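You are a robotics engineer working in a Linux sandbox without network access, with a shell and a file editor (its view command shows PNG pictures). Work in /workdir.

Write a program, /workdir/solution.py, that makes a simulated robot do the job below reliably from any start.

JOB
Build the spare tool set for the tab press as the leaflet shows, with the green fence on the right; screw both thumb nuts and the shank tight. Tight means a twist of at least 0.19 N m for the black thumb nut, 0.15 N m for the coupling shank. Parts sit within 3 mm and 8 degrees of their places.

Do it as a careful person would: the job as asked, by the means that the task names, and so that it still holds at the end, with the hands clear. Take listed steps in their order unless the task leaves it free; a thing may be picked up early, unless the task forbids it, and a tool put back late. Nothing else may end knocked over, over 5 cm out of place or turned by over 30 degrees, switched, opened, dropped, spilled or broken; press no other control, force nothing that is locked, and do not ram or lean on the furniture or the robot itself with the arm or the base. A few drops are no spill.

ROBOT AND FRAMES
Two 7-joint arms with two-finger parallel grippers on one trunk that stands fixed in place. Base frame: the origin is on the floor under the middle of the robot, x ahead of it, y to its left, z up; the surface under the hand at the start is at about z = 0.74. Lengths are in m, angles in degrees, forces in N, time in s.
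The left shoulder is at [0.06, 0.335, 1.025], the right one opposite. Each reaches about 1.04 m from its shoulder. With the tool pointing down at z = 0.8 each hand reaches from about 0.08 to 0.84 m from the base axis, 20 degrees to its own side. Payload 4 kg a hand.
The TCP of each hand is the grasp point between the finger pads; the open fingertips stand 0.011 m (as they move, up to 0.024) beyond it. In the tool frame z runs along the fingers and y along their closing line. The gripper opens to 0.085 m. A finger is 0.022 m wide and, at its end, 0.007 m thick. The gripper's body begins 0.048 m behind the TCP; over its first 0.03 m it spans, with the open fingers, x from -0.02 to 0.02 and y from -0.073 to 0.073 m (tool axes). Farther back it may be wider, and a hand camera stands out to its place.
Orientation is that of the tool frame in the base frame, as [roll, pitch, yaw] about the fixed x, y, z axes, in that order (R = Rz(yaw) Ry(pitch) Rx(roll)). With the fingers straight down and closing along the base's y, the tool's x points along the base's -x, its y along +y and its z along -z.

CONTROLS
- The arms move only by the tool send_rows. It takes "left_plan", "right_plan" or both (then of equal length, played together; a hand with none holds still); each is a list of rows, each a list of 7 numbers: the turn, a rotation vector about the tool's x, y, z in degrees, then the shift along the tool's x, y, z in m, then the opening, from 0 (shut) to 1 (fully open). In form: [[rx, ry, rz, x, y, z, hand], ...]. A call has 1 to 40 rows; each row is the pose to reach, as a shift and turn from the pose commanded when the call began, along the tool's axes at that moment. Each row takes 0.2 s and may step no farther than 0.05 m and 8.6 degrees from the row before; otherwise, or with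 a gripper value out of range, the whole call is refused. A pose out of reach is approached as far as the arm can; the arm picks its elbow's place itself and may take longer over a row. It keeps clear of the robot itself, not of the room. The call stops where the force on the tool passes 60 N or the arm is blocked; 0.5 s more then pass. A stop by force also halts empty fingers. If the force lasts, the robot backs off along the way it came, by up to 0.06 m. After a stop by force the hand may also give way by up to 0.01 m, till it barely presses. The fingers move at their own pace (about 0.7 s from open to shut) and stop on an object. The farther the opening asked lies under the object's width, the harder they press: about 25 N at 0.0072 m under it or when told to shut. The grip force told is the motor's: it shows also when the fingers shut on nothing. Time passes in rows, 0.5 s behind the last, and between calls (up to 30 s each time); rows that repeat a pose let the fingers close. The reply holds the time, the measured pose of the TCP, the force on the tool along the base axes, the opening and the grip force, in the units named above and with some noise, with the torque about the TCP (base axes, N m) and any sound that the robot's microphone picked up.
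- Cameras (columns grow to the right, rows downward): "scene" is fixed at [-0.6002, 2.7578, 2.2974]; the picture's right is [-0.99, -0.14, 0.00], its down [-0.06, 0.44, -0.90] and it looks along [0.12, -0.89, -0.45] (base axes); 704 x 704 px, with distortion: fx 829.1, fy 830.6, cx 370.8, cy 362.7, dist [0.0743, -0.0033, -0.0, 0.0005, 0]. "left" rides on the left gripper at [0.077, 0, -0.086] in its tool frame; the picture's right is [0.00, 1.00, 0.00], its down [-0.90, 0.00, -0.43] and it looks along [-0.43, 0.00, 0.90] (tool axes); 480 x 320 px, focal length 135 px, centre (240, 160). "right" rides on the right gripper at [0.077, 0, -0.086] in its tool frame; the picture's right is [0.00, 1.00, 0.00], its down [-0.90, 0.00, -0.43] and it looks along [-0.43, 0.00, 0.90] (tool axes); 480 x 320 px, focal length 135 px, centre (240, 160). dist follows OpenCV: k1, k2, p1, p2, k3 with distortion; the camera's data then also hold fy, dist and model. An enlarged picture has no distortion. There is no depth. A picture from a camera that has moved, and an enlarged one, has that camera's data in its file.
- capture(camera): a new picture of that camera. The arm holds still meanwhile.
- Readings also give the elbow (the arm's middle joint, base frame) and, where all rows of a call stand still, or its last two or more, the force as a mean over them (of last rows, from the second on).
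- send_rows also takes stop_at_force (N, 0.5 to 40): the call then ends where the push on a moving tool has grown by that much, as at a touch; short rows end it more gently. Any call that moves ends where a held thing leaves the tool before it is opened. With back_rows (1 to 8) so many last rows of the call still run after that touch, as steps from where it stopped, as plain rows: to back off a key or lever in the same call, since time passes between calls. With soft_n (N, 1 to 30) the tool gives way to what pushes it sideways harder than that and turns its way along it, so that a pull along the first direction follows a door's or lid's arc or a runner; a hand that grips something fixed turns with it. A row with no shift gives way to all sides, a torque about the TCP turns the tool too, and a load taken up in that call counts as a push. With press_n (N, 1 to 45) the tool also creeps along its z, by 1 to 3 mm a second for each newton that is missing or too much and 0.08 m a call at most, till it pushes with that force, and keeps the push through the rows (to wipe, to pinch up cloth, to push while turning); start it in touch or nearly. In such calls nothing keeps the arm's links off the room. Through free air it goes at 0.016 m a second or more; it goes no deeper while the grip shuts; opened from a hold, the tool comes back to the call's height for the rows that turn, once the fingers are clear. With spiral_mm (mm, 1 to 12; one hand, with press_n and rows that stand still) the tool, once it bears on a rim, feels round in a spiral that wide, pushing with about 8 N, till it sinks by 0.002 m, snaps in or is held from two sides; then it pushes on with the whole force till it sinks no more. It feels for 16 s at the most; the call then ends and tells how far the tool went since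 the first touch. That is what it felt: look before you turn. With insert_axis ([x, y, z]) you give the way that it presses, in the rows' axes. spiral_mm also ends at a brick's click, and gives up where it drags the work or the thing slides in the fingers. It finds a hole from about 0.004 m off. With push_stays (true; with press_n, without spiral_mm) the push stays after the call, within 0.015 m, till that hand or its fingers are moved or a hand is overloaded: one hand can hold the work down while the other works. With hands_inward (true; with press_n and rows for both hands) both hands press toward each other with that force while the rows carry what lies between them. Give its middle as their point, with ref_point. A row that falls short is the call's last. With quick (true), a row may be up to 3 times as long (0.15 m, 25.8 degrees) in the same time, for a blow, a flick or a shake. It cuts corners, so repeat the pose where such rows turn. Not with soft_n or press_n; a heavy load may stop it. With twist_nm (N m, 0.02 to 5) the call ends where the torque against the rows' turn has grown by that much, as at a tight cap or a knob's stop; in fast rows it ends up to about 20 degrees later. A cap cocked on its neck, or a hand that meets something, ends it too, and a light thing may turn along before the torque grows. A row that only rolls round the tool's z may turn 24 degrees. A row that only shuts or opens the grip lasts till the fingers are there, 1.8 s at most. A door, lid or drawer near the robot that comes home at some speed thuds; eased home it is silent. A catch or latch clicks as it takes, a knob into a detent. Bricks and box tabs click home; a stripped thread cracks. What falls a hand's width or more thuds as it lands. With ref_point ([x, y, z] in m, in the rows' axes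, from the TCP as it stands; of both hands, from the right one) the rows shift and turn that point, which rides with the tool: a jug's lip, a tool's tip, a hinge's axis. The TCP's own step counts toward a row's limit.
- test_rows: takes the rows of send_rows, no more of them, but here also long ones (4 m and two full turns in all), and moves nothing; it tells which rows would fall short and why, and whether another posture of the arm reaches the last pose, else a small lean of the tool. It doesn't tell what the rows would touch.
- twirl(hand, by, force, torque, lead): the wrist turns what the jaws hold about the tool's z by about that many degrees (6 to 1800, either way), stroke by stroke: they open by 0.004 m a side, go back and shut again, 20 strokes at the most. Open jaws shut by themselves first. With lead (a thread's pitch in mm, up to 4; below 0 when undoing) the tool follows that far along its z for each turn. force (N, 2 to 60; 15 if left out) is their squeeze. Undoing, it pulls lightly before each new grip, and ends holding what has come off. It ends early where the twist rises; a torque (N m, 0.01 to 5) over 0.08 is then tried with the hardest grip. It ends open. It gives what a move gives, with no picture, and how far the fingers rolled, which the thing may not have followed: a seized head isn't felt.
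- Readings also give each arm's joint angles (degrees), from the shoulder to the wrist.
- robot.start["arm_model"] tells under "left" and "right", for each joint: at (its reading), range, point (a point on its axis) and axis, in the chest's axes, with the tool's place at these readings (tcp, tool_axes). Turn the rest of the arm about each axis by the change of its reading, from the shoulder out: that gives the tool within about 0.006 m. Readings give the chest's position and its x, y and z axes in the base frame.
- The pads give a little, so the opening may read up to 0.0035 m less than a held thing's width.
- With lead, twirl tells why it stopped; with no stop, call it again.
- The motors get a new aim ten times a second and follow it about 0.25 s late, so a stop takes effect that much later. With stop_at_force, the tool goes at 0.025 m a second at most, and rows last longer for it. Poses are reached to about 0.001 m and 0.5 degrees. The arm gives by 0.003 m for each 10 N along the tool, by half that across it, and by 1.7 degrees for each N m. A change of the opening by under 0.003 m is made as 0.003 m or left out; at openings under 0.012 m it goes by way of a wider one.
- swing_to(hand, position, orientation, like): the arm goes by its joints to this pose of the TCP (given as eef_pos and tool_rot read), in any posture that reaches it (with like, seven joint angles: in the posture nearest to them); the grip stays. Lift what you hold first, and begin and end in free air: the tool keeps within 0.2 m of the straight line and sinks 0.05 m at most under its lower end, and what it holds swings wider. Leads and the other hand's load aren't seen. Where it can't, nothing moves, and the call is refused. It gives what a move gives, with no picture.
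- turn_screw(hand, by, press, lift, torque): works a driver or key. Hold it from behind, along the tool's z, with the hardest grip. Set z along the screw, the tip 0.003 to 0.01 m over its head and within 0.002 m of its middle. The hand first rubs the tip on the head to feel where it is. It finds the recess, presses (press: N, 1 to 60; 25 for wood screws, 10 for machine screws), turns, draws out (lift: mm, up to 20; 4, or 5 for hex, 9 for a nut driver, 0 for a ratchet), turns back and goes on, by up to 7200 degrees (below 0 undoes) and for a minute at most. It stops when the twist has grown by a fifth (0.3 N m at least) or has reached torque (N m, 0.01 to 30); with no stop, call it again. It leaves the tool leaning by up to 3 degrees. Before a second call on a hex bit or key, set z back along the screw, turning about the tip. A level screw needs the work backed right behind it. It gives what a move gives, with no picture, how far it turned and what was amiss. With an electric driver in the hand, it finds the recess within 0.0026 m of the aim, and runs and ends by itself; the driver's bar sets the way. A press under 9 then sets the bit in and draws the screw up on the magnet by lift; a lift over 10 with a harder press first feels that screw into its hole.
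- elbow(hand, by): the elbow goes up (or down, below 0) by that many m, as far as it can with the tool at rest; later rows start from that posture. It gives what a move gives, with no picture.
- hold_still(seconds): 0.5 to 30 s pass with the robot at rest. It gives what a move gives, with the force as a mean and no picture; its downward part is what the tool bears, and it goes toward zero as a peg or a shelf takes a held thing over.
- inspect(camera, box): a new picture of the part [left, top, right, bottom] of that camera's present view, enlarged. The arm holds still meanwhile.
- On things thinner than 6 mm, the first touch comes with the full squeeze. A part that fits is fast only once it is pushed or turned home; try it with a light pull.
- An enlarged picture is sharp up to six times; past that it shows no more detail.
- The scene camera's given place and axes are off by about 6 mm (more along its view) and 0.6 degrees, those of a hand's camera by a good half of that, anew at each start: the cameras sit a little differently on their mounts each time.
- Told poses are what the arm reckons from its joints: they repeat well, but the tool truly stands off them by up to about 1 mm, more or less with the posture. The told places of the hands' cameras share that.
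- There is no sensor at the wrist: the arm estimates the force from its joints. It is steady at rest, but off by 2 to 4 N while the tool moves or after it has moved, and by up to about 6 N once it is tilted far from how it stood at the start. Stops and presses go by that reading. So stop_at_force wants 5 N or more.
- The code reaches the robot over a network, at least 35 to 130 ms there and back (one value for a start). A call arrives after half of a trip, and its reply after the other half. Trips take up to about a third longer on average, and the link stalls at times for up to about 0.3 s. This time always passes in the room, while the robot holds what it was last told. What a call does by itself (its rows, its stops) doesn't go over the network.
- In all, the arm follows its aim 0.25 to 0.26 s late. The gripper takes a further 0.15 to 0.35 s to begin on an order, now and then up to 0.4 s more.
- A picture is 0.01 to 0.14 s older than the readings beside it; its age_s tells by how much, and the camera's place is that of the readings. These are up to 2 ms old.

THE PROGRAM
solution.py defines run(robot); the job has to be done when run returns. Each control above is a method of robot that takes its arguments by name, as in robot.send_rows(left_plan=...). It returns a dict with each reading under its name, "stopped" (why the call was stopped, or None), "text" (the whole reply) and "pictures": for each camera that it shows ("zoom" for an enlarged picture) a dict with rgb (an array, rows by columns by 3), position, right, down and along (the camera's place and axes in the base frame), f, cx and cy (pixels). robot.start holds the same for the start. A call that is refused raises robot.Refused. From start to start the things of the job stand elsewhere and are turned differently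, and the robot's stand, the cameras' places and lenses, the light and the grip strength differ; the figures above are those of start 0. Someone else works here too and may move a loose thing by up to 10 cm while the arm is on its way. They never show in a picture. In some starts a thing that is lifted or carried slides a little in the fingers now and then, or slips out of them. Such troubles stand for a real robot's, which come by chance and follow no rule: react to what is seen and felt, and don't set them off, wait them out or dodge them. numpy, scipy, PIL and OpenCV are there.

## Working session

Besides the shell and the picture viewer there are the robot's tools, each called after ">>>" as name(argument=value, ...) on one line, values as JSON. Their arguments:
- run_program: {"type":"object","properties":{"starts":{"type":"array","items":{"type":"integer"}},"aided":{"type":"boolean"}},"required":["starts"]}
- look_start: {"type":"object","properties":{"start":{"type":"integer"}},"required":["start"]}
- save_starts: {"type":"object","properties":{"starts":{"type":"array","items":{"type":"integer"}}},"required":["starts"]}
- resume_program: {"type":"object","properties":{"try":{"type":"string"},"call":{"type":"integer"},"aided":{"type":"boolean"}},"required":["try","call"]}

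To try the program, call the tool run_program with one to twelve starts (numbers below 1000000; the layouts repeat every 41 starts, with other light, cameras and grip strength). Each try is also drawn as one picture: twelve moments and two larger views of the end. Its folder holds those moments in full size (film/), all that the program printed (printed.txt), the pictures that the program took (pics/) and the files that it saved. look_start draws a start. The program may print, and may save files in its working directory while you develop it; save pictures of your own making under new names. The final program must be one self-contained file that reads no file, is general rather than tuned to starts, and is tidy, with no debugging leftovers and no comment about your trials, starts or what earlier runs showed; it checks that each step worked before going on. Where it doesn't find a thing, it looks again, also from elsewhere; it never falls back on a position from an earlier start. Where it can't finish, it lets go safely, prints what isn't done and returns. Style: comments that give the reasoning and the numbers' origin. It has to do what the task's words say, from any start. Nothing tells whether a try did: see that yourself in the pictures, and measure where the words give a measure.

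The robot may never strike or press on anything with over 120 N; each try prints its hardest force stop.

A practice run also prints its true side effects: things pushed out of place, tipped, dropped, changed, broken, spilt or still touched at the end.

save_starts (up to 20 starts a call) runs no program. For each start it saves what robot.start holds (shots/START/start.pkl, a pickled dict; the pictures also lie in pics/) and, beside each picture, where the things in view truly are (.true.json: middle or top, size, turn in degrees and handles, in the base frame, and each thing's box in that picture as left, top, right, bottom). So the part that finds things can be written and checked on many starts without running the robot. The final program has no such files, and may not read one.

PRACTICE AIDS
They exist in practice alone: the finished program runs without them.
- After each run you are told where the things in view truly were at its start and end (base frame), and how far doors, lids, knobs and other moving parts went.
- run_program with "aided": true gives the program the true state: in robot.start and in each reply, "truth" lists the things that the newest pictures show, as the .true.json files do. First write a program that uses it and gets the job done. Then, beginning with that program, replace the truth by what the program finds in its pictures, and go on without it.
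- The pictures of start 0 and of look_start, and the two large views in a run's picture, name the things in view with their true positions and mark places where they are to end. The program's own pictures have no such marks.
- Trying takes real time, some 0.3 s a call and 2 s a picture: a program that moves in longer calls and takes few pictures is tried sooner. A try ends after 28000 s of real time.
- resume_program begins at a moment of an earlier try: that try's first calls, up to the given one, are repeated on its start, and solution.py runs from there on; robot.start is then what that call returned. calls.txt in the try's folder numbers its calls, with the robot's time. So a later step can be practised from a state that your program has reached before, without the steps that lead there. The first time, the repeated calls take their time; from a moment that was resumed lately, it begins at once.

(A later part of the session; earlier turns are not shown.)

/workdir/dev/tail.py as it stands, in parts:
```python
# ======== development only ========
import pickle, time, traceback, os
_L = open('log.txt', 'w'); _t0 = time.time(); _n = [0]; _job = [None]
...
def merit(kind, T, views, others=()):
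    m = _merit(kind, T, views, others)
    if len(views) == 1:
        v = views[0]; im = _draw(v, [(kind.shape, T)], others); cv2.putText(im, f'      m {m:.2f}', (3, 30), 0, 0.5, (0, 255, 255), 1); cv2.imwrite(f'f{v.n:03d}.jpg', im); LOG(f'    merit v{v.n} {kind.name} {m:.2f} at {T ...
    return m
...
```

>>> run_program(starts=[0,5,9,12])

```text
start 0: the program ran to its end; ended at 1188 s after 465 calls; force stops 0; side effects: none; picture: runs/013_start0/film.png
truly, at the start (base frame, m): tool base middle [0.566, 0.064, 0.782], turned -100.0 degrees; anvil insulator middle [0.528, -0.203, 0.75], turned -164.0 degrees; bakelite bed middle [0.398, -0.024, 0.745], turned -81.0 degrees; steel anvil middle [0.646, -0.169, 0.748], turned 113.0 degrees; riser bar middle [0.43, 0.116, 0.745], turned 31.0 degrees; end stop middle [0.4, 0.207, 0.744], turned -99.0 degrees; slotted clamp middle [0.382, 0.113, 0.743], turned 0.0 degrees; setting sleeve middle [0.559, -0.09, 0.762], turned -134.0 degrees; steel anvil middle [0.481, -0.116, 0.748], turned -92.0 degrees; riser bar middle [0.657, 0.255, 0.745], turned 81.0 degrees; side fence middle [0.546, 0.261, 0.744], turned -150.0 degrees; slotted clamp middle [0.457, 0.297, 0.743], turned -109.0 degrees; setting sleeve middle [0.424, -0.148, 0.762], turned -57.0 degrees; ram plate middle [0.709, 0.088, 0.758], turned -67.0 degrees; smoked guard middle [0.749, 0.26, 0.769], turned -75.0 degrees; black thumb nut middle [0.696, -0.209, 0.747], turned 86.0 degrees
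truly, at the end (base frame, m): tool base middle [0.566, 0.064, 0.782], turned -99.0 degrees; anvil insulator middle [0.602, 0.058, 0.766], turned 80.0 degrees; bakelite bed middle [0.552, 0.066, 0.772], turned 80.0 degrees; steel anvil middle [0.605, 0.078, 0.769], turned -99.0 degrees; riser bar middle [0.562, 0.123, 0.761], turned 80.0 degrees; end stop middle [0.562, 0.123, 0.781], turned -99.0 degrees; slotted clamp middle [0.563, 0.123, 0.788], turned 80.0 degrees; setting sleeve middle [0.591, -0.005, 0.778], turned -93.0 degrees; steel anvil middle [0.598, 0.037, 0.769], turned 80.0 degrees; riser bar middle [0.543, 0.009, 0.761], turned 81.0 degrees; side fence middle [0.543, 0.009, 0.781], turned -99.0 degrees; slotted clamp middle [0.543, 0.009, 0.788], turned -100.0 degrees; setting sleeve middle [0.611, 0.12, 0.778], turned -78.0 degrees; ram plate middle [0.597, 0.058, 0.805], turned -99.0 degrees; smoked guard middle [0.749, 0.26, 0.769], turned -75.0 degrees; black thumb nut middle [0.527, 0.011, 0.799], turned -44.0 degrees
the anvil isn't where it was
the base isn't where it was
Not done: no way is found to take the ram plate
built 14

start 5: the program ran to its end; ended at 960 s after 442 calls; force stops 0; side effects: none; picture: runs/013_start5/film.png
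truly, at the start (base frame, m): tool base middle [0.535, -0.045, 0.782], turned -90.0 degrees; anvil insulator middle [0.542, -0.262, 0.75], turned 3.0 degrees; bakelite bed middle [0.652, -0.087, 0.745], turned -95.0 degrees; steel anvil middle [0.547, -0.175, 0.748], turned 27.0 degrees; riser bar middle [0.444, 0.177, 0.745], turned -49.0 degrees; end stop middle [0.409, -0.038, 0.744], turned -135.0 degrees; slotted clamp middle [0.342, 0.152, 0.743], turned -42.0 degrees; setting sleeve middle [0.654, -0.236, 0.762], turned -33.0 degrees; steel anvil middle [0.482, -0.193, 0.748], turned 5.0 degrees; riser bar middle [0.57, 0.088, 0.745], turned -14.0 degrees; side fence middle [0.335, 0.008, 0.744], turned -8.0 degrees; slotted clamp middle [0.574, 0.186, 0.743], turned 94.0 degrees; setting sleeve middle [0.418, -0.135, 0.762], turned 107.0 degrees; ram plate middle [0.713, 0.015, 0.759], turned 49.0 degrees; smoked guard middle [0.742, 0.179, 0.769], turned -88.0 degrees; black thumb nut middle [0.304, -0.209, 0.747], turned -160.0 degrees
truly, at the end (base frame, m): tool base middle [0.535, -0.045, 0.782], turned -90.0 degrees; anvil insulator middle [0.572, -0.045, 0.766], turned -90.0 degrees; bakelite bed middle [0.52, -0.045, 0.772], turned -90.0 degrees; steel anvil middle [0.572, -0.024, 0.769], turned 90.0 degrees; riser bar middle [0.522, -0.103, 0.761], turned -90.0 degrees; end stop middle [0.521, 0.013, 0.781], turned -90.0 degrees; slotted clamp middle [0.521, -0.102, 0.788], turned 90.0 degrees; setting sleeve middle [0.571, -0.109, 0.778], turned -129.0 degrees; steel anvil middle [0.571, -0.065, 0.769], turned 90.0 degrees; riser bar middle [0.521, 0.013, 0.761], turned 90.0 degrees; side fence middle [0.521, -0.103, 0.781], turned -90.0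 degrees; slotted clamp middle [0.52, 0.014, 0.788], turned 90.0 degrees; setting sleeve middle [0.57, 0.019, 0.778], turned 42.0 degrees; ram plate middle [0.566, -0.045, 0.805], turned -90.0 degrees; smoked guard middle [0.742, 0.179, 0.769], turned -88.0 degrees; black thumb nut middle [0.503, -0.187, 0.747], turned -113.0 degrees
the slotted clamp isn't where it was
the base isn't where it was
Not done: no way is found to take the ram plate
built 14

start 9: the program ran to its end; ended at 759 s after 436 calls; force stops 0; side effects: none; picture: runs/013_start9/film.png
truly, at the start (base frame, m): tool base middle [0.547, 0.053, 0.782], turned -87.0 degrees; anvil insulator middle [0.471, -0.188, 0.75], turned -31.0 degrees; bakelite bed middle [0.677, 0.073, 0.745], turned 82.0 degrees; steel anvil middle [0.434, 0.007, 0.748], turned 62.0 degrees; riser bar middle [0.467, 0.18, 0.745], turned 112.0 degrees; end stop middle [0.625, 0.327, 0.744], turned 91.0 degrees; slotted clamp middle [0.645, 0.196, 0.743], turned -38.0 degrees; setting sleeve middle [0.455, -0.248, 0.762], turned 156.0 degrees; steel anvil middle [0.473, -0.073, 0.748], turned 175.0 degrees; riser bar middle [0.549, 0.22, 0.745], turned 82.0 degrees; side fence middle [0.328, 0.125, 0.744], turned 89.0 degrees; slotted clamp middle [0.462, 0.301, 0.743], turned 52.0 degrees; setting sleeve middle [0.647, -0.056, 0.762], turned -69.0 degrees; ram plate middle [0.719, 0.02, 0.756], turned -93.0 degrees; smoked guard middle [0.745, 0.244, 0.769], turned -77.0 degrees; black thumb nut middle [0.574, -0.076, 0.747], turned -63.0 degrees
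truly, at the end (base frame, m): tool base middle [0.547, 0.053, 0.782], turned -87.0 degrees; anvil insulator middle [0.583, 0.055, 0.766], turned -86.0 degrees; bakelite bed middle [0.676, 0.073, 0.745], turned 82.0 degrees; steel anvil middle [0.581, 0.076, 0.769], turned 94.0 degrees; riser bar middle [0.537, -0.006, 0.761], turned 93.0 degrees; end stop middle [0.625, 0.327, 0.744], turned 91.0 degrees; slotted clamp middle [0.645, 0.196, 0.743], turned -38.0 degrees; setting sleeve middle [0.455, -0.248, 0.762], turned 156.0 degrees; steel anvil middle [0.584, 0.035, 0.769], turned 93.0 degrees; riser bar middle [0.53, 0.11, 0.761], turned 93.0 degrees; side fence middle [0.328, 0.125, 0.744], turned 89.0 degrees; slotted clamp middle [0.462, 0.301, 0.743], turned 52.0 degrees; setting sleeve middle [0.647, -0.056, 0.762], turned -69.0 degrees; ram plate middle [0.718, 0.021, 0.756], turned -89.0 degrees; smoked guard middle [0.745, 0.244, 0.769], turned -77.0 degrees; black thumb nut middle [0.574, -0.076, 0.747], turned -63.0 degrees
the fingers met something on their way to the bed
the fingers met something on their way to the bed
the fingers met something on their way to the bed
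the fingers met something on their way to the bed
the fingers met something on their way to the bed
the fingers met something on their way to the bed
Not done: too many tries
built 5

start 12: the program ran to its end; ended at 239 s after 134 calls; force stops 0; side effects: none; picture: runs/013_start12/film.png
truly, at the start (base frame, m): tool base middle [0.535, -0.045, 0.782], turned -90.0 degrees; anvil insulator middle [0.552, -0.208, 0.75], turned -96.0 degrees; bakelite bed middle [0.663, -0.062, 0.745], turned 84.0 degrees; steel anvil middle [0.326, 0.044, 0.748], turned -22.0 degrees; riser bar middle [0.722, 0.222, 0.745], turned 11.0 degrees; end stop middle [0.569, 0.099, 0.744], turned 59.0 degrees; slotted clamp middle [0.53, 0.182, 0.743], turned -17.0 degrees; setting sleeve middle [0.353, -0.083, 0.762], turned 151.0 degrees; steel anvil middle [0.683, -0.262, 0.748], turned 54.0 degrees; riser bar middle [0.406, 0.096, 0.745], turned 37.0 degrees; side fence middle [0.473, 0.106, 0.744], turned -38.0 degrees; slotted clamp middle [0.402, 0.004, 0.743], turned 63.0 degrees; setting sleeve middle [0.76, -0.234, 0.762], turned -20.0 degrees; ram plate middle [0.589, -0.331, 0.758], turned 9.0 degrees; smoked guard middle [0.708, 0.104, 0.769], turned -68.0 degrees; black thumb nut middle [0.734, -0.178, 0.747], turned -82.0 degrees
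truly, at the end (base frame, m): tool base middle [0.535, -0.045, 0.782], turned -90.0 degrees; anvil insulator middle [0.572, -0.044, 0.766], turned -90.0 degrees; bakelite bed middle [0.663, -0.062, 0.745], turned 84.0 degrees; steel anvil middle [0.571, -0.066, 0.769], turned 90.0 degrees; riser bar middle [0.696, 0.196, 0.745], turned 22.0 degrees; end stop middle [0.569, 0.099, 0.744], turned 59.0 degrees; slotted clamp middle [0.53, 0.182, 0.743], turned -17.0 degrees; setting sleeve middle [0.353, -0.083, 0.762], turned 151.0 degrees; steel anvil middle [0.571, -0.024, 0.769], turned 90.0 degrees; riser bar middle [0.406, 0.096, 0.745], turned 37.0 degrees; side fence middle [0.473, 0.106, 0.744], turned -38.0 degrees; slotted clamp middle [0.402, 0.004, 0.743], turned 63.0 degrees; ram plate middle [0.589, -0.331, 0.758], turned 9.0 degrees; smoked guard middle [0.708, 0.104, 0.769], turned -68.0 degrees; black thumb nut middle [0.462, -0.23, 0.747], turned 83.0 degrees; coupling shank middle [0.405, -0.095, 0.752], turned -147.0 degrees
Not done: the left arm was stopped in row 5 (left hand): the held thing left the tool; the commanded pose is now the measured one
built 3
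```

```bash
cd /workdir; grep -h "^STEP\|^plan\|^lower\|RESULT\|TROUBLE\|END\|merit" runs/013_start0/log.txt | cut -c1-170; sed -n '/^STEP 10/,/^STEP 11/p' runs/013_start0/log.txt | cut -c1-330 | tail -42
```

```text
    merit v5 tool base 0.13 at [323.2 453.5 740. ] up 0
    merit v5 tool base 0.08 at [321.4 440.8 740. ] up 0
    merit v5 tool base 0.09 at [321.8 429.9 740. ] up 0
    merit v11 tool base 0.10 at [896.2 455.  740. ] up 0
    merit v5 insulator 0.29 at [372.1 450.1 750. ] up 0
    merit v5 insulator 0.25 at [354.2 477.6 750. ] up 0
    merit v5 insulator 0.17 at [375.8 479.3 750. ] up 0
    merit v11 end stop 0.21 at [836.7 382.1 744. ] up 0
    merit v29 slotted clamp 0.17 at [ 825.6 -435.6  743.5] up 0
    merit v29 thumb nut 0.12 at [ 823.6 -465.   747. ] up 0
    merit v11 thumb nut 0.17 at [873.  436.7 747. ] up 0
    merit v11 ram plate 0.23 at [815.9 383.6 753.4] up 10
    merit v11 guard 0.05 at [839.7 397.2 769. ] up 0
    merit v5 guard 0.13 at [341.8 372.  769. ] up 0
    merit v11 guard 0.11 at [807.9 371.6 769. ] up 0
    merit v11 guard 0.06 at [855.4 410.8 769. ] up 0
    merit v5 guard 0.09 at [296.2 371.8 769. ] up 0
    merit v11 guard 0.10 at [857.6 371.8 769. ] up 0
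STEP 0 after call 63
plan [1s] === insulator [ 0. 36. 26.]: from [ 527. -203.  750.] right att [ -0.  -0.   0. 286.] skew 0 open 18 to [601.  58. 794.] [  0.   0.  -0. 171.] detour=False
    merit v67 insulator 0.78 at [ 527.7 -203.   750. ] up 0
    merit v70 insulator 0.75 at [ 527.6 -203.   750. ] up 0
lower [6s] True off [0.37 0.13 0.78]
build_in [26s] RESULT insulator [-0.16 -0.15 -1.31  0.73  0.15 -0.08] 0.84
STEP 1 after call 83
plan [0s] === anvil [-20.7  36.   29. ]: from [ 646. -169.  748.] right att [ -0.  -0.   0. 113.] skew 0 open 37 to [604.  78. 794.] [  0.   0.  -0. 261.] detour=False
    merit v87 anvil 0.61 at [ 646.3 -168.8  747.8] up 0
    merit v90 anvil 0.60 at [ 646.2 -168.9  747.8] up 0
lower [6s] True off [ 0.46 -0.07 -0.26]
build_in [24s] RESULT anvil [-0.16  0.39  1.3  -0.05  0.02 -0.44] 0.82
STEP 2 after call 103
plan [0s] === anvil [20.7 36.  29. ]: from [ 480. -117.  748.] right att [ -0.   0.   0. 268.] skew 0 open 37 to [598.  37. 794.] [ -0.   0.   0. 261.] detour=False
    merit v105 anvil 0.78 at [ 480.8 -116.6  747.8] up 0
    merit v108 anvil 0.01 at [ 480.7 -116.6  747.8] up 0
    merit v128 anvil 0.10 at [262.7 387.9 747.8] up 0
    merit v134 end stop 0.18 at [836.9 382.1 744. ] up 0
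    merit v116 slotted clamp 0.18 at [ 825.5 -435.6  743.5] up 0
    merit v116 thumb nut 0.11 at [ 823.4 -465.1  747. ] up 0
    merit v134 thumb nut 0.13 at [871.7 435.3 747. ] up 0
    merit v134 thumb nut 0.18 at [849.9 380.2 747. ] up 0
    merit v134 ram plate 0.23 at [815.8 384.6 748.5] up 28
    merit v134 guard 0.10 at [839.3 397.5 769. ] up 0
    merit v134 guard 0.12 at [820.1 371.8 769. ] up 0
    merit v128 guard 0.12 at [342.2 371.8 769. ] up 0
    merit v128 guard 0.19 at [360.4 371.8 769. ] up 0
    merit v134 guard 0.15 at [854.8 409.8 769. ] up 0
plan [0s] === anvil [20.7 36.  29. ]: from [ 547. -146.  748.] right att [-0. -0.  0. 98.] skew 0 open 37 to [598.  37. 794.] [ -0.   0.   0. 261.] detour=False
    merit v146 anvil 0.79 at [ 547.8 -145.6  747.8] up 0
    merit v149 anvil 0.73 at [ 547.5 -145.8  747.8] up 0
lower [5s] True off [0.19 0.   0.11]
build_in [21s] RESULT anvil [-0.58  0.34  0.64  0.24  0.65 -0.41] 0.82
STEP 3 after call 162
plan [0s] === riser bar [-58.  -14.   21.5]: from [430. 116. 745.] left att [ -0.   0.   0. 121.] skew 0 open 34 to [562. 123. 782.] [ -0.   0.   0. 171.] detour=False
    merit v166 riser bar 0.74 at [430.  115.7 745.5] up 0
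    merit v169 riser bar 0.71 at [430.  115.6 745.5] up 0
lower [7s] True off [ 0.29 -0.25 -0.63]
build_in [18s] RESULT riser bar [-0.01 -0.1  -1.49 -0.13  0.41 -0.35] 0.80
STEP 4 after call 182
plan [0s] === riser bar [ 58.  -14.   21.5]: from [656. 255. 746.] left att [ -0.   0.   0. 171.] skew 0 open 34 to [543.   9. 782.] [ -0.   0.   0. 171.] detour=False
    merit v186 riser bar 0.69 at [656.5 254.7 745.5] up 0
    merit v189 riser bar 0.73 at [656.5 254.5 745.5] up 0
lower [6s] True off [ 0.02  0.3  -0.13]
build_in [17s] RESULT riser bar [-0.18  0.27 -1.38 -0.23  0.09 -0.09] 0.77
STEP 5 after call 202
plan [0s] === bed [  0. -14.  32.]: from [397. -24. 745.] left att [ 0.  0. -0. 99.] skew 0 open 72 to [552.  66. 790.] [  0.   0.  -0. 261.] detour=False
    merit v204 bed 0.86 at [397.2 -23.6 745. ] up 0
    merit v207 bed 0.78 at [397.2 -23.6 745. ] up 0
lower [7s] True off [ 0.17 -0.19  0.04]
build_in [21s] RESULT bed [-0.2   0.07 -0.66  0.05 -0.23 -0.23] 0.87
STEP 6 after call 220
plan [0s] === end stop [-58. -14.  41.]: from [400. 207. 744.] left att [ -0.  -0.   0. 171.] skew 0 open 39 to [561. 123. 803.] [  0.   0.  -0. 170.] detour=False
    merit v224 end stop 0.68 at [399.3 207.  744. ] up 0
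    merit v227 end stop 0.71 at [399.4 206.7 744. ] up 0
lower [5s] True off [ 0.27 -0.18  0.08]
build_in [15s] RESULT end stop [ 0.19 -0.2   0.39 -0.07 -1.57  0.07] 0.81
STEP 7 after call 240
plan [0s] === side fence [ 58. -14.  41.]: from [545. 261. 744.] left att [ -0.  -0.   0. 120.] skew 0 open 39 to [542.   9. 803.] [  0.   0.  -0. 171.] detour=False
    merit v244 side fence 0.80 at [545.7 260.7 744. ] up 0
    merit v247 side fence 0.78 at [545.7 260.7 744. ] up 0
lower [6s] True off [ 0.72 -0.27 -0.14]
build_in [19s] RESULT side fence [ 0.56 -0.27 -0.25  0.22 -1.19 -0.21] 0.84
STEP 8 after call 260
plan [0s] === slotted clamp [-58.  -14.   48.5]: from [382. 113. 743.] left att [ 0. -0.  0. 90.] skew 0 open 33 to [561. 123. 811.] [  0.   0.  -0. 171.] detour=False
    merit v262 slotted clamp 0.67 at [382.  113.  743.5] up 0
    merit v265 slotted clamp 0.63 at [382.  113.1 743.5] up 0
lower [6s] True off [ 0.27 -0.16 -0.87]
build_in [19s] RESULT slotted clamp [ 0.22 -0.04 -0.73  0.03 -0.3  -0.13] 0.80
STEP 9 after call 278
plan [0s] === slotted clamp [ 58.  -14.   48.5]: from [456. 298. 743.] left att [ -0.  -0.   0. 161.] skew 0 open 33 to [542.   9. 811.] [  0.   0.  -0. 171.] detour=Fals
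    merit v280 slotted clamp 0.64 at [456.4 297.4 743.5] up 0
    merit v283 slotted clamp 0.63 at [456.4 297.3 743.5] up 0
lower [6s] True off [ 0.53 -0.08 -0.67]
build_in [19s] RESULT slotted clamp [ 0.6   0.23 -0.54 -0.03 -0.58 -0.13] 0.80
STEP 10 after call 296
plan [3s] === thumb nut [-58. -30.  59.]: from [ 685. -115.  747.] right att [ -0.  -0.   0. 210.] skew 0 open 39 to [545. 126. 820.] [  0.   0.  -0. 126.] detour=False
    merit v300 thumb nut 0.77 at [ 684.9 -114.8  747. ] up 0
    merit v303 thumb nut 0.80 at [ 684.9 -114.8  747. ] up 0
lower [5s] True off [-0.59  0.32  5.63]
build_in [338s] RESULT thumb nut [ 0.32 -0.22 -0.13 -0.23  0.54  0.  ] 0.80
STEP 11 after call 326
plan [2s] === thumb nut [ 58. -30.  59.]: from [ 695. -209.  747.] right att [ -0.  -0.   0. 240.] skew 0 open 39 to [527.  11. 820.] [ -0.   0.   0. 141.] detour=False
    merit v330 thumb nut 0.79 at [ 695.5 -209.5  747. ] up 0
    merit v333 thumb nut 0.75 at [ 695.4 -209.4  747. ] up 0
lower [8s] True off [-0.5   0.23  5.41]
build_in [445s] RESULT thumb nut [ 0.19 -0.1  -0.4  -0.34  0.41  0.  ] 0.83
STEP 12 after call 356
plan [19s] === sleeve [-64.   36.   38.5]: from [ 423. -149.  763.] right att [ -0.   0.   0. 240.] skew 0 open 34 to [430.  20. 787.] [  0.  -0.   0. 225.] detour=True
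    merit v360 sleeve 0.77 at [ 423.6 -148.6  762.5] up 0
    merit v363 sleeve 0.73 at [ 423.5 -148.7  762.5] up 0
plan [16s] === sleeve [-64.   36.   38.5]: from [430.  20. 762.] left att [  0.  -0.   0. 165.] skew 0 open 34 to [612. 121. 803.] [ -0.   0.   0. 156.] detour=False
    merit v377 sleeve 0.73 at [429.6  19.9 762.5] up 0
    merit v380 sleeve 0.77 at [429.7  20.1 762.5] up 0
lower [14s] True off [-0.7  -0.73 -0.35]
build_in [30s] RESULT sleeve [ 0.92 -0.37  0.04 -0.12 -0.1  -0.  ] 0.80
STEP 13 after call 393
plan [9s] === sleeve [64.  36.  38.5]: from [559. -90. 762.] right att [ -0.  -0.   0. 107.] skew 0 open 34 to [591.  -5. 803.] [  0.   0.  -0. 156.] detour=False
    merit v397 sleeve 0.75 at [559.  -90.3 762.5] up 0
    merit v400 sleeve 0.77 at [559.  -90.4 762.5] up 0
lower [13s] True off [-0.14  0.38  0.16]
build_in [29s] RESULT sleeve [-0.07 -0.29 -0.12 -0.14 -0.14 -0.  ] 0.80
STEP 14 after call 413
plan [0s] === ram plate [ 0. 36. 68.]: from [713.  91. 760.] left att [  0.  -1.   0. 113.] skew 0 open 42 to [601.  58. 825.] [ 0.  0. -0. 81.] detour=False
    merit v417 ram plate 0.64 at [713.   90.4 760.8] up 3
    merit v420 ram plate 0.60 at [713.5  90.6 761.5] up 5
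TROUBLE in see_base: Lost the base isn't where it was
TROUBLE in build_in: Lost the base isn't where it was
    merit v437 ram plate 0.24 at [814.9 383.1 755.3] up 6
    merit v437 ram plate 0.25 at [816.1 375.6 763.9] up 115
    merit v437 ram plate 0.21 at [883.5 440.8 769.1] up 118
    merit v431 ram plate 0.07 at [260.1 450.2 740.5] up 67
    merit v437 ram plate 0.29 at [862.1 382.  760.1] up 105
    merit v431 ram plate 0.07 at [269.1 450.1 739.2] up 149
    merit v437 ram plate 0.25 at [886.9 380.5 763.9] up 143
    merit v431 ram plate 0.07 at [275.5 458.1 757.7] up 107
    merit v431 ram plate 0.08 at [275.1 478.  759.8] up 105
    merit v431 shank 0.00 at [269.6 380.7 752.2] up 90
    merit v437 shank 0.15 at [805.9 385.2 752.2] up 90
    merit v437 guard 0.10 at [833.  391.6 769. ] up 0
    merit v431 guard 0.10 at [339.9 371.9 769. ] up 0
    merit v431 guard 0.18 at [361.  371.9 769. ] up 0
    merit v437 guard 0.11 at [823.8 371.6 769. ] up 0
    merit v437 guard 0.13 at [858.9 371.8 769. ] up 0
    merit v437 guard 0.09 at [874.5 371.8 769. ] up 0
TROUBLE in plan: Trouble no way is found to take the ram plate
END real 1963s built 14
STEP 10 after call 296
plan [3s] === thumb nut [-58. -30.  59.]: from [ 685. -115.  747.] right att [ -0.  -0.   0. 210.] skew 0 open 39 to [545. 126. 820.] [  0.   0.  -0. 126.] detour=False
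  #297 t=503.2 (3.1s) l 4  p=[542.4   8.7 959.8] att=[  0.   0.  -0. 170.] w=23.2 F=[0.7, -1.0, 0.6] Mz=0.11 
  #298 t=507.3 (3.3s) l swing_to  p=[330.3 520.8 999.7] att=[ -0.  -0.   0. 200.] w=23.2 F=[-1.4, 0.4, -0.1] Mz=0.16 
  #299 t=510.9 (4.3s) r 15  p=[ 683.8 -113.8  888.4] att=[  0.  -0.   0. 210.] w=39.2 F=[-0.5, 0.5, 0.2] Mz=-0.13 
    fit v300 0.83 moved [ 0.37  0.15  0.   -0.    0.    0.  ] spread 0.01
    merit v300 thumb nut 0.77 at [ 684.9 -114.8  747. ] up 0
  #301 t=512.1 (0.8s) r 2  p=[ 684.6 -114.   888.6] att=[  0.  -0.   0. 210.] w=39.2 F=[0.2, -1.9, 1.7] Mz=-0.19 
  #302 t=516.5 (3.4s) r 19 {'stop_at_force': 10} p=[ 684.3 -114.4  797.7] att=[  0.  -0.   0. 210.] w=39.2 F=[-0.9, -1.0, -1.5] Mz=-0.03 
    merit v303 thumb nut 0.80 at [ 684.9 -114.8  747. ] up 0
  #304 t=517.7 (0.8s) r 2  p=[ 684.5 -114.3  798.2] att=[  0.  -0.   0. 210.] w=39.2 F=[-1.0, -1.0, -1.5] Mz=-0.03 
  #305 t=519.7 (1.6s) r 7 {'stop_at_force': 10} p=[ 684.3 -113.9  768.7] att=[  0.  -0.   0. 210.] w=39.2 F=[1.2, -0.3, 0.3] Mz=-0.15 
  #306 t=521.3 (1.7s) r 3  p=[ 684.3 -113.9  768.9] att=[  0.  -0.   0. 210.] w=23.2 F=[0.7, -0.2, 1.0] Mz=-0.13 
  #307 t=522.9 (2.1s) r 5 {'stop_at_force': 25} p=[ 684.6 -114.2  793.7] att=[  0.  -0.   0. 210.] w=23.2 F=[1.8, 0.5, 0.2] Mz=-0.1 
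  #308 t=526.5 (4.4s) r 15  p=[544.6 126.1 840.1] att=[  0.   0.  -0. 126.] w=23.2 F=[0.4, -0.5, -0.7] Mz=0.02 
    fit v309 0.77 moved [-0.25  0.08  0.28  0.11 -0.03  0.01] spread 0.4
    fit v309 0.80 moved [-0.54 -0.06  0.65  1.62 -0.36  0.01] spread 8
see_held [1s] thumb nut vs guess (tool axes) [-0.25  0.08  0.28] [ 0.11 -0.03  0.01]
    fit v310 0.74 moved [ 0.11  0.4   0.06  0.01  0.02 -0.02] spread 0.3
see_base [1s] [566.08  63.46 739.9   -0.07   0.01 -99.49]
  #311 t=527.9 (1.0s) r 2  p=[545.3 126.2 832.1] att=[ -0.  -0.   0. 126.] w=23.2 F=[0.8, 0.7, -0.4] Mz=-0.1 
  #312 t=530.4 (3.5s) r 10 {'stop_at_force': 8} p=[545.7 125.9 826.5] att=[ -0.  -0.   0. 126.] w=23.2 F=[-0.1, -0.3, -0.8] Mz=-0.09 STOP stopped in row
lower [5s] True off [-0.59  0.32  5.63]
  #313 t=574.8 (60.9s) r twirl {'by': 540, 'torque': 0.3, 'lead': 1.25} p=[546.1 125.5 826.2] att=[ -0.   0.   0. 126.] w=35.6 F=[0.7, 0.8, -0.6] Mz=-0.06 
     | fingers rolled: 540.0 | strokes: 4
  #315 t=619.4 (64.6s) r twirl {'by': 540, 'torque': 0.3, 'lead': 1.25} p=[546.4 125.5 824.6] att=[ -0.   1.   0. 126.] w=35.6 F=[1.0, 0.6, 0.9] Mz=-0.05 
     | fingers rolled: 540.0 | strokes: 4
  #317 t=664.2 (79.6s) r twirl {'by': 540, 'torque': 0.3, 'lead': 1.25} p=[545.6 125.7 823.9] att=[ -0.   1.   0. 125.] w=35.6 F=[0.3, -0.2, -0.3] Mz=-0.16 
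     | fingers rolled: 540.0 | strokes: 4
  #319 t=709.1 (87.7s) r twirl {'by': 540, 'torque': 0.3, 'lead': 1.25} p=[546.1 125.8 822.4] att=[  0.   1.  -0. 125.] w=35.6 F=[0.9, 0.0, -0.9] Mz=-0.09 
     | fingers rolled: 540.0 | strokes: 4
  #321 t=721.8 (24.0s) r twirl {'by': 540, 'torque': 0.3, 'lead': 1.25} p=[546.2 125.7 822.4] att=[ -0.   1.   0. 101.] w=35.6 F=[-1.6, -0.3, -1.4] Mz=-0.08 q=[48, 62, 16, 47, -15, 74, -115] STOP the twist at the wrist rose to the torque asked for
     | fingers rolled: 11.0 | strokes: 2 | stopped: the twist at the wrist rose to the torque asked for
  #323 t=723.3 (1.2s) r 3  p=[546.2 125.7 822.4] att=[ -0.   1.   0. 101.] w=28.3 F=[-1.7, -0.4, -1.4] Mz=-0.08 
  #324 t=725.1 (1.7s) r 6 {'stop_at_force': 15} p=[546.6 125.8 847.8] att=[ -0.   1.   0. 101.] w=28.3 F=[0.3, 1.5, -1.8] Mz=-0.1 
  #325 t=726.1 (1.0s) r 2  p=[546.6 125.2 877.6] att=[ -0.   1.   0. 101.] w=28.3 F=[0.4, -1.2, -1.1] Mz=-0.07 
    fit v326 0.80 moved [-0.27 -0.28 -0.13  0.57  0.14 -0.01] spread 1
build_in [338s] RESULT thumb nut [ 0.32 -0.22 -0.13 -0.23  0.54  0.  ] 0.80
STEP 11 after call 326
```

```bash
cd /workdir; sed -i 's/    if len(views) == 1:\n        v = views\[0\]; im/XX/' dev/tail.py; python3 - <<'E'
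s=open('/workdir/dev/tail.py').read()
s=s.replace("    if len(views) == 1:\n        v = views[0]; im","    if len(views) == 1 and views[0].n == _n[0] and sys._getframe(1).f_code.co_name != 'search':\n        v = views[0]; im").replace("import pickle, time, traceback, os","import pickle, time, traceback, os, sys")
open('/workdir/dev/tail.py','w').write(s)
E
ls runs/013_start0 | grep -v "^[vf][0-9]\|^state"; sed -n '/^STEP 10/,/^STEP 12/p' runs/013_start5/log.txt | cut -c1-250 | grep -v "fit v"; sed -n '/^STEP 14/,/^TROUBLE in build/p' runs/013_start0/log.txt | cut -c1-200
```

```text
calls.txt
film
film.png
log.txt
pics
printed.txt
solution.py
STEP 10 after call 300
plan [3s] === thumb nut [-58. -30.  59.]: from [ 720. -159.  747.] right att [ -0.  -0.   0. 180.] skew 0 open 39 to [505.  13. 820.] [  0.   0.  -0. 120.] detour=False
  #301 t=496.4 (4.3s) l 4  p=[ 520.9 -102.9  960.3] att=[ -0.  -0.   0. 180.] w=22.9 F=[0.1, -2.1, 0.6] Mz=-0.06 
  #302 t=501.0 (3.6s) l swing_to  p=[329.5 520.  999.4] att=[ -0.   0.   0. 200.] w=22.9 F=[1.0, -1.0, 0.9] Mz=-0.06 
  #303 t=504.4 (2.9s) r 14  p=[ 719.5 -159.1  887.6] att=[  0.   0.  -0. 180.] w=38.9 F=[-2.6, -2.4, 0.0] Mz=-0.08 
    merit v304 thumb nut 0.75 at [ 720.  -159.3  747. ] up 0
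  #305 t=505.5 (0.8s) r 2  p=[ 720.  -159.5  888.2] att=[  0.   0.  -0. 180.] w=38.9 F=[-1.7, -1.9, 0.2] Mz=-0.14 
  #306 t=509.9 (3.3s) r 19 {'stop_at_force': 10} p=[ 720.  -159.4  797.3] att=[  0.   0.  -0. 180.] w=38.9 F=[-0.2, 0.7, 2.0] Mz=0.15 
    merit v307 thumb nut 0.74 at [ 719.9 -159.3  747. ] up 0
  #308 t=511.0 (0.7s) r 2  p=[ 720.1 -159.3  797.8] att=[  0.   0.  -0. 180.] w=38.9 F=[-0.2, 0.7, 2.0] Mz=0.15 
  #309 t=512.9 (1.4s) r 7 {'stop_at_force': 10} p=[ 719.6 -159.1  767.4] att=[  0.   0.  -0. 180.] w=38.9 F=[-1.5, -1.1, 0.8] Mz=-0.04 
  #310 t=514.5 (1.3s) r 3  p=[ 719.7 -159.1  767.6] att=[  0.   0.  -0. 180.] w=24.5 F=[-1.3, -1.0, 1.3] Mz=-0.04 
  #311 t=516.0 (1.4s) r 5 {'stop_at_force': 25} p=[ 719.5 -159.6  792.9] att=[  0.   0.  -0. 180.] w=24.5 F=[-0.1, -1.3, -1.1] Mz=-0.15 
  #312 t=519.0 (2.8s) r 12  p=[504.7  13.3 839.9] att=[  0.   0.  -0. 120.] w=24.5 F=[0.6, 0.7, -1.3] Mz=-0.02 
see_held [1s] thumb nut vs guess (tool axes) [-0.36  0.18  0.29] [ 0.03 -0.17  0.  ]
see_base [1s] [534.98 -44.83 740.41  -0.07   0.04 -89.8 ]
  #315 t=520.2 (1.1s) r 2  p=[504.9  13.3 831.1] att=[  0.   0.  -0. 120.] w=24.5 F=[-1.4, 0.3, 1.5] Mz=-0.14 
  #316 t=522.5 (4.1s) r 10 {'stop_at_force': 8} p=[504.9  13.3 825.3] att=[  0.   0.  -0. 120.] w=23.9 F=[-0.1, 0.2, 1.8] Mz=-0.07 STOP stopped in row
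lower [5s] True off [-0.11  0.11  5.18]
  #317 t=569.2 (72.7s) r twirl {'by': 540, 'torque': 0.3, 'lead': 1.25} p=[505.   12.8 824.2] att=[  0.  -0.   0. 120.] w=36.0 F=[-2.1, -0.5, -1.2] Mz=-0.07 
     | fingers rolled: 540.0 | strokes: 5
  #319 t=614.8 (83.4s) r twirl {'by': 540, 'torque': 0.3, 'lead': 1.25} p=[504.7  13.2 823.2] att=[ -0.  -1.   0. 119.] w=35.3 F=[-0.8, -0.5, 0.0] Mz=-0.13 
     | fingers rolled: 540.0 | strokes: 5
  #321 t=660.4 (86.6s) r twirl {'by': 540, 'torque': 0.3, 'lead': 1.25} p=[504.6  13.3 822.8] att=[ -0.  -1.   0. 119.] w=35.3 F=[-0.3, -0.4, -1.4] Mz=0.02 
     | fingers rolled: 540.0 | strokes: 5
  #323 t=722.9 (120.2s) r twirl {'by': 540, 'torque': 0.3, 'lead': 1.25} p=[504.3  13.6 822. ] att=[ -1.  -1.   0. 145.] w=35.3 F=[-2.5, 0.4, -1.3] Mz=0.02 q=[44, 46, 11, 80, -8, 54, -67] STOP the twist at the wrist rose to the torque asked for
     | fingers rolled: 514.0 | strokes: 7 | stopped: the twist at the wrist rose to the torque asked for
  #325 t=724.5 (1.5s) r 3  p=[504.3  13.5 822. ] att=[ -1.  -1.   0. 145.] w=28.4 F=[-2.5, 0.4, -1.3] Mz=0.02 
  #326 t=726.3 (1.7s) r 6 {'stop_at_force': 15} p=[503.8  13.2 846.9] att=[ -1.  -1.   0. 145.] w=28.4 F=[-1.6, -1.0, -1.2] Mz=-0.41 
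  #327 t=727.2 (0.8s) r 2  p=[504.1  13.9 876.9] att=[ -1.  -1.   0. 145.] w=28.4 F=[-1.0, 0.8, -1.4] Mz=0.02 
build_in [383s] RESULT thumb nut [ 0.37  0.17  0.23 -0.25  0.38  0.  ] 0.77
STEP 11 after call 328
plan [2s] === thumb nut [ 58. -30.  59.]: from [ 303. -209.  747.] left att [-0. -0.  0. 45.] skew 0 open 39 to [ 505. -103.  820.] [-0.  0.  0. 30.] detour=False
  #329 t=730.8 (2.7s) r 3  p=[504.1  13.2 960.2] att=[ -1.  -1.   0. 145.] w=28.4 F=[-0.7, 0.7, -2.2] Mz=-0.15 
  #330 t=735.6 (4.6s) r swing_to  p=[ 329.9 -520.4 1000.6] att=[  0.   0.  -0. 160.] w=28.4 F=[0.9, 0.4, -1.1] Mz=-0.26 
  #331 t=740.4 (4.6s) l 21  p=[ 299.8 -209.6  890.2] att=[ 0.  0. -0. 45.] w=38.9 F=[0.2, -1.7, -0.5] Mz=-0.03 
    merit v332 thumb nut 0.73 at [ 302.9 -209.1  747. ] up 0
  #333 t=741.5 (1.3s) l 2  p=[ 300.  -209.2  890.6] att=[-0.  0.  0. 45.] w=38.9 F=[0.2, -1.6, -0.5] Mz=-0.04 
  #334 t=745.9 (5.3s) l 19 {'stop_at_force': 10} p=[ 299.8 -209.2  800.4] att=[-0.  0.  0. 45.] w=38.9 F=[-0.6, -2.7, 1.4] Mz=0.29 
    merit v335 thumb nut 0.70 at [ 302.9 -208.9  747. ] up 0
  #336 t=747.1 (1.1s) l 2  p=[ 299.9 -209.3  800.7] att=[-0.  0.  0. 45.] w=38.9 F=[-0.7, -2.7, 1.4] Mz=0.29 
  #337 t=748.8 (1.9s) l 6 {'stop_at_force': 10} p=[ 299.4 -209.4  769.9] att=[ 0.  0. -0. 45.] w=38.9 F=[-0.4, -2.0, 0.2] Mz=0.15 
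  #338 t=750.6 (2.2s) l 3  p=[ 299.4 -209.5  770.8] att=[ 0.  0. -0. 45.] w=23.2 F=[0.0, -1.0, 1.4] Mz=0.3 
  #339 t=752.1 (2.1s) l 5 {'stop_at_force': 25} p=[ 299.5 -209.3  795.9] att=[-0.  0.  0. 45.] w=23.2 F=[-0.6, -1.5, -0.9] Mz=-0.36 
  #340 t=754.7 (3.7s) l 10  p=[ 502.9 -103.8  842. ] att=[-0. -0.  0. 30.] w=23.2 F=[0.2, -0.8, 0.7] Mz=0.14 
see_held [1s] thumb nut vs guess (tool axes) [-0.06 -0.08  1.04] [-0.03 -0.04 -0.01]
see_base [1s] [534.69 -45.93 740.41   0.01   0.01 -90.14]
  #343 t=756.0 (1.9s) l 2  p=[ 498.5 -106.1  835.5] att=[-0.  1.  0. 30.] w=23.2 F=[-0.6, -1.8, -0.4] Mz=0.06 
  #344 t=758.4 (4.9s) l 10 {'stop_at_force': 8} p=[ 499.  -106.4  830.2] att=[-0.  1.  0. 30.] w=23.2 F=[-0.2, -1.3, 0.4] Mz=0.06 STOP stopped in row
lower [7s] True off [-3.09 -1.12  6.87]
  #345 t=777.5 (32.7s) l twirl {'by': 540, 'torque': 0.3, 'lead': 1.25} p=[ 499.4 -105.9  826.9] att=[ -0.   0.   0. 150.] w=0.0 F=[-0.3, -2.1, -0.4] Mz=0.16 q=[35, 55, -21, 62, 19, 65, -25] STOP the grip shut on nothing
     | fingers rolled: 60.0 | strokes: 1 | stopped: the grip shut on nothing
  #347 t=779.3 (1.6s) l 3  p=[ 499.4 -105.9  826.9] att=[ -0.   0.   0. 150.] w=28.8 F=[-0.4, -2.1, -0.4] Mz=0.17 
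  #348 t=780.9 (1.5s) l 5 {'stop_at_force': 15} p=[ 499.3 -105.5  851.7] att=[ -0.   0.   0. 150.] w=28.8 F=[0.1, -1.7, -1.5] Mz=-0.33 
  #349 t=781.8 (1.0s) l 2  p=[ 499.  -105.6  882.4] att=[ -0.   0.   0. 150.] w=28.8 F=[0.9, -0.7, -0.7] Mz=0.07 
build_in [52s] RESULT thumb nut [ 0.08 -0.   -0.06  0.23 -0.37  0.  ] 0.26
STEP 12 after call 350
STEP 14 after call 413
plan [0s] === ram plate [ 0. 36. 68.]: from [713.  91. 760.] left att [  0.  -1.   0. 113.] skew 0 open 42 to [601.  58. 825.] [ 0.  0. -0. 81.] detour=False
  #414 t=1090.8 (1.8s) r 4  p=[591.4  -5.9 960.6] att=[  0.   0.  -0. 155.] w=23.5 F=[-1.7, 0.6, -0.4] Mz=-0.12 
  #415 t=1095.2 (4.1s) r swing_to  p=[ 329.8 -519.9 1000.5] att=[ -0.   0.   0. 160.] w=23.5 F=[-0.6, -0.1, -0.7] Mz=-0.07 
  #416 t=1099.0 (3.6s) l 15  p=[712.2  90.  888.5] att=[  1.  -1.   0. 113.] w=41.7 F=[1.1, 0.3, 0.8] Mz=0.12 
    fit v417 0.68 moved [-0.18 -0.3   0.67  1.01 -1.26  0.14] spread 20
    merit v417 ram plate 0.64 at [713.   90.4 760.8] up 3
  #418 t=1100.2 (1.2s) l 2  p=[710.5  89.  888.5] att=[  2.  -3.   0. 113.] w=41.7 F=[-0.1, 1.0, -0.4] Mz=0.2 
  #419 t=1104.2 (4.3s) l 17 {'stop_at_force': 10} p=[711.2  89.6 808.2] att=[  2.  -2.   0. 113.] w=41.7 F=[0.3, -0.1, -0.4] Mz=0.27 
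    merit v420 ram plate 0.60 at [713.5  90.6 761.5] up 5
  #421 t=1105.4 (1.2s) l 2  p=[709.5  88.8 807.8] att=[  2.  -5.   0. 113.] w=41.7 F=[0.7, 2.5, 0.8] Mz=0.12 
  #422 t=1107.2 (2.2s) l 6 {'stop_at_force': 10} p=[711.5  89.7 780.3] att=[  2.  -5.   0. 113.] w=41.7 F=[-1.5, 1.8, 3.1] Mz=0.23 
  #423 t=1108.8 (2.3s) l 3  p=[713.3  91.2 781.6] att=[  2.  -5.   0. 113.] w=29.7 F=[1.4, 0.3, 6.2] Mz=0.05 
  #424 t=1110.4 (2.8s) l 5 {'stop_at_force': 25} p=[712.1  89.9 803.8] att=[  2.  -5.   0. 113.] w=28.8 F=[-0.4, 0.5, -3.4] Mz=0.0 
  #425 t=1112.7 (3.8s) l 8  p=[601.1  58.3 859.7] att=[ 0.  0. -0. 80.] w=28.8 F=[0.7, 0.1, -1.7] Mz=0.2 
    fit v426 0.59 moved [ 1.08 -0.41  0.67 -0.02 -0.11 -0.36] spread 0.4
    fit v426 0.60 moved [ 1.    0.02  2.43 -4.8  -0.11 -0.28] spread 8
    fit v426 0.61 moved [  0.42  -0.17  -1.92  -3.   -12.08   0.05] spread 8
see_held [1s] ram plate vs guess (tool axes) [ 1.08 -0.41  0.67] [-0.02 -0.11 -0.36]
    fit v427 0.00 moved [ 0.08 -0.01 -0.   -0.   -0.   -0.04] spread 0.3
TROUBLE in see_base: Lost the base isn't where it was
TROUBLE in build_in: Lost the base isn't where it was
```

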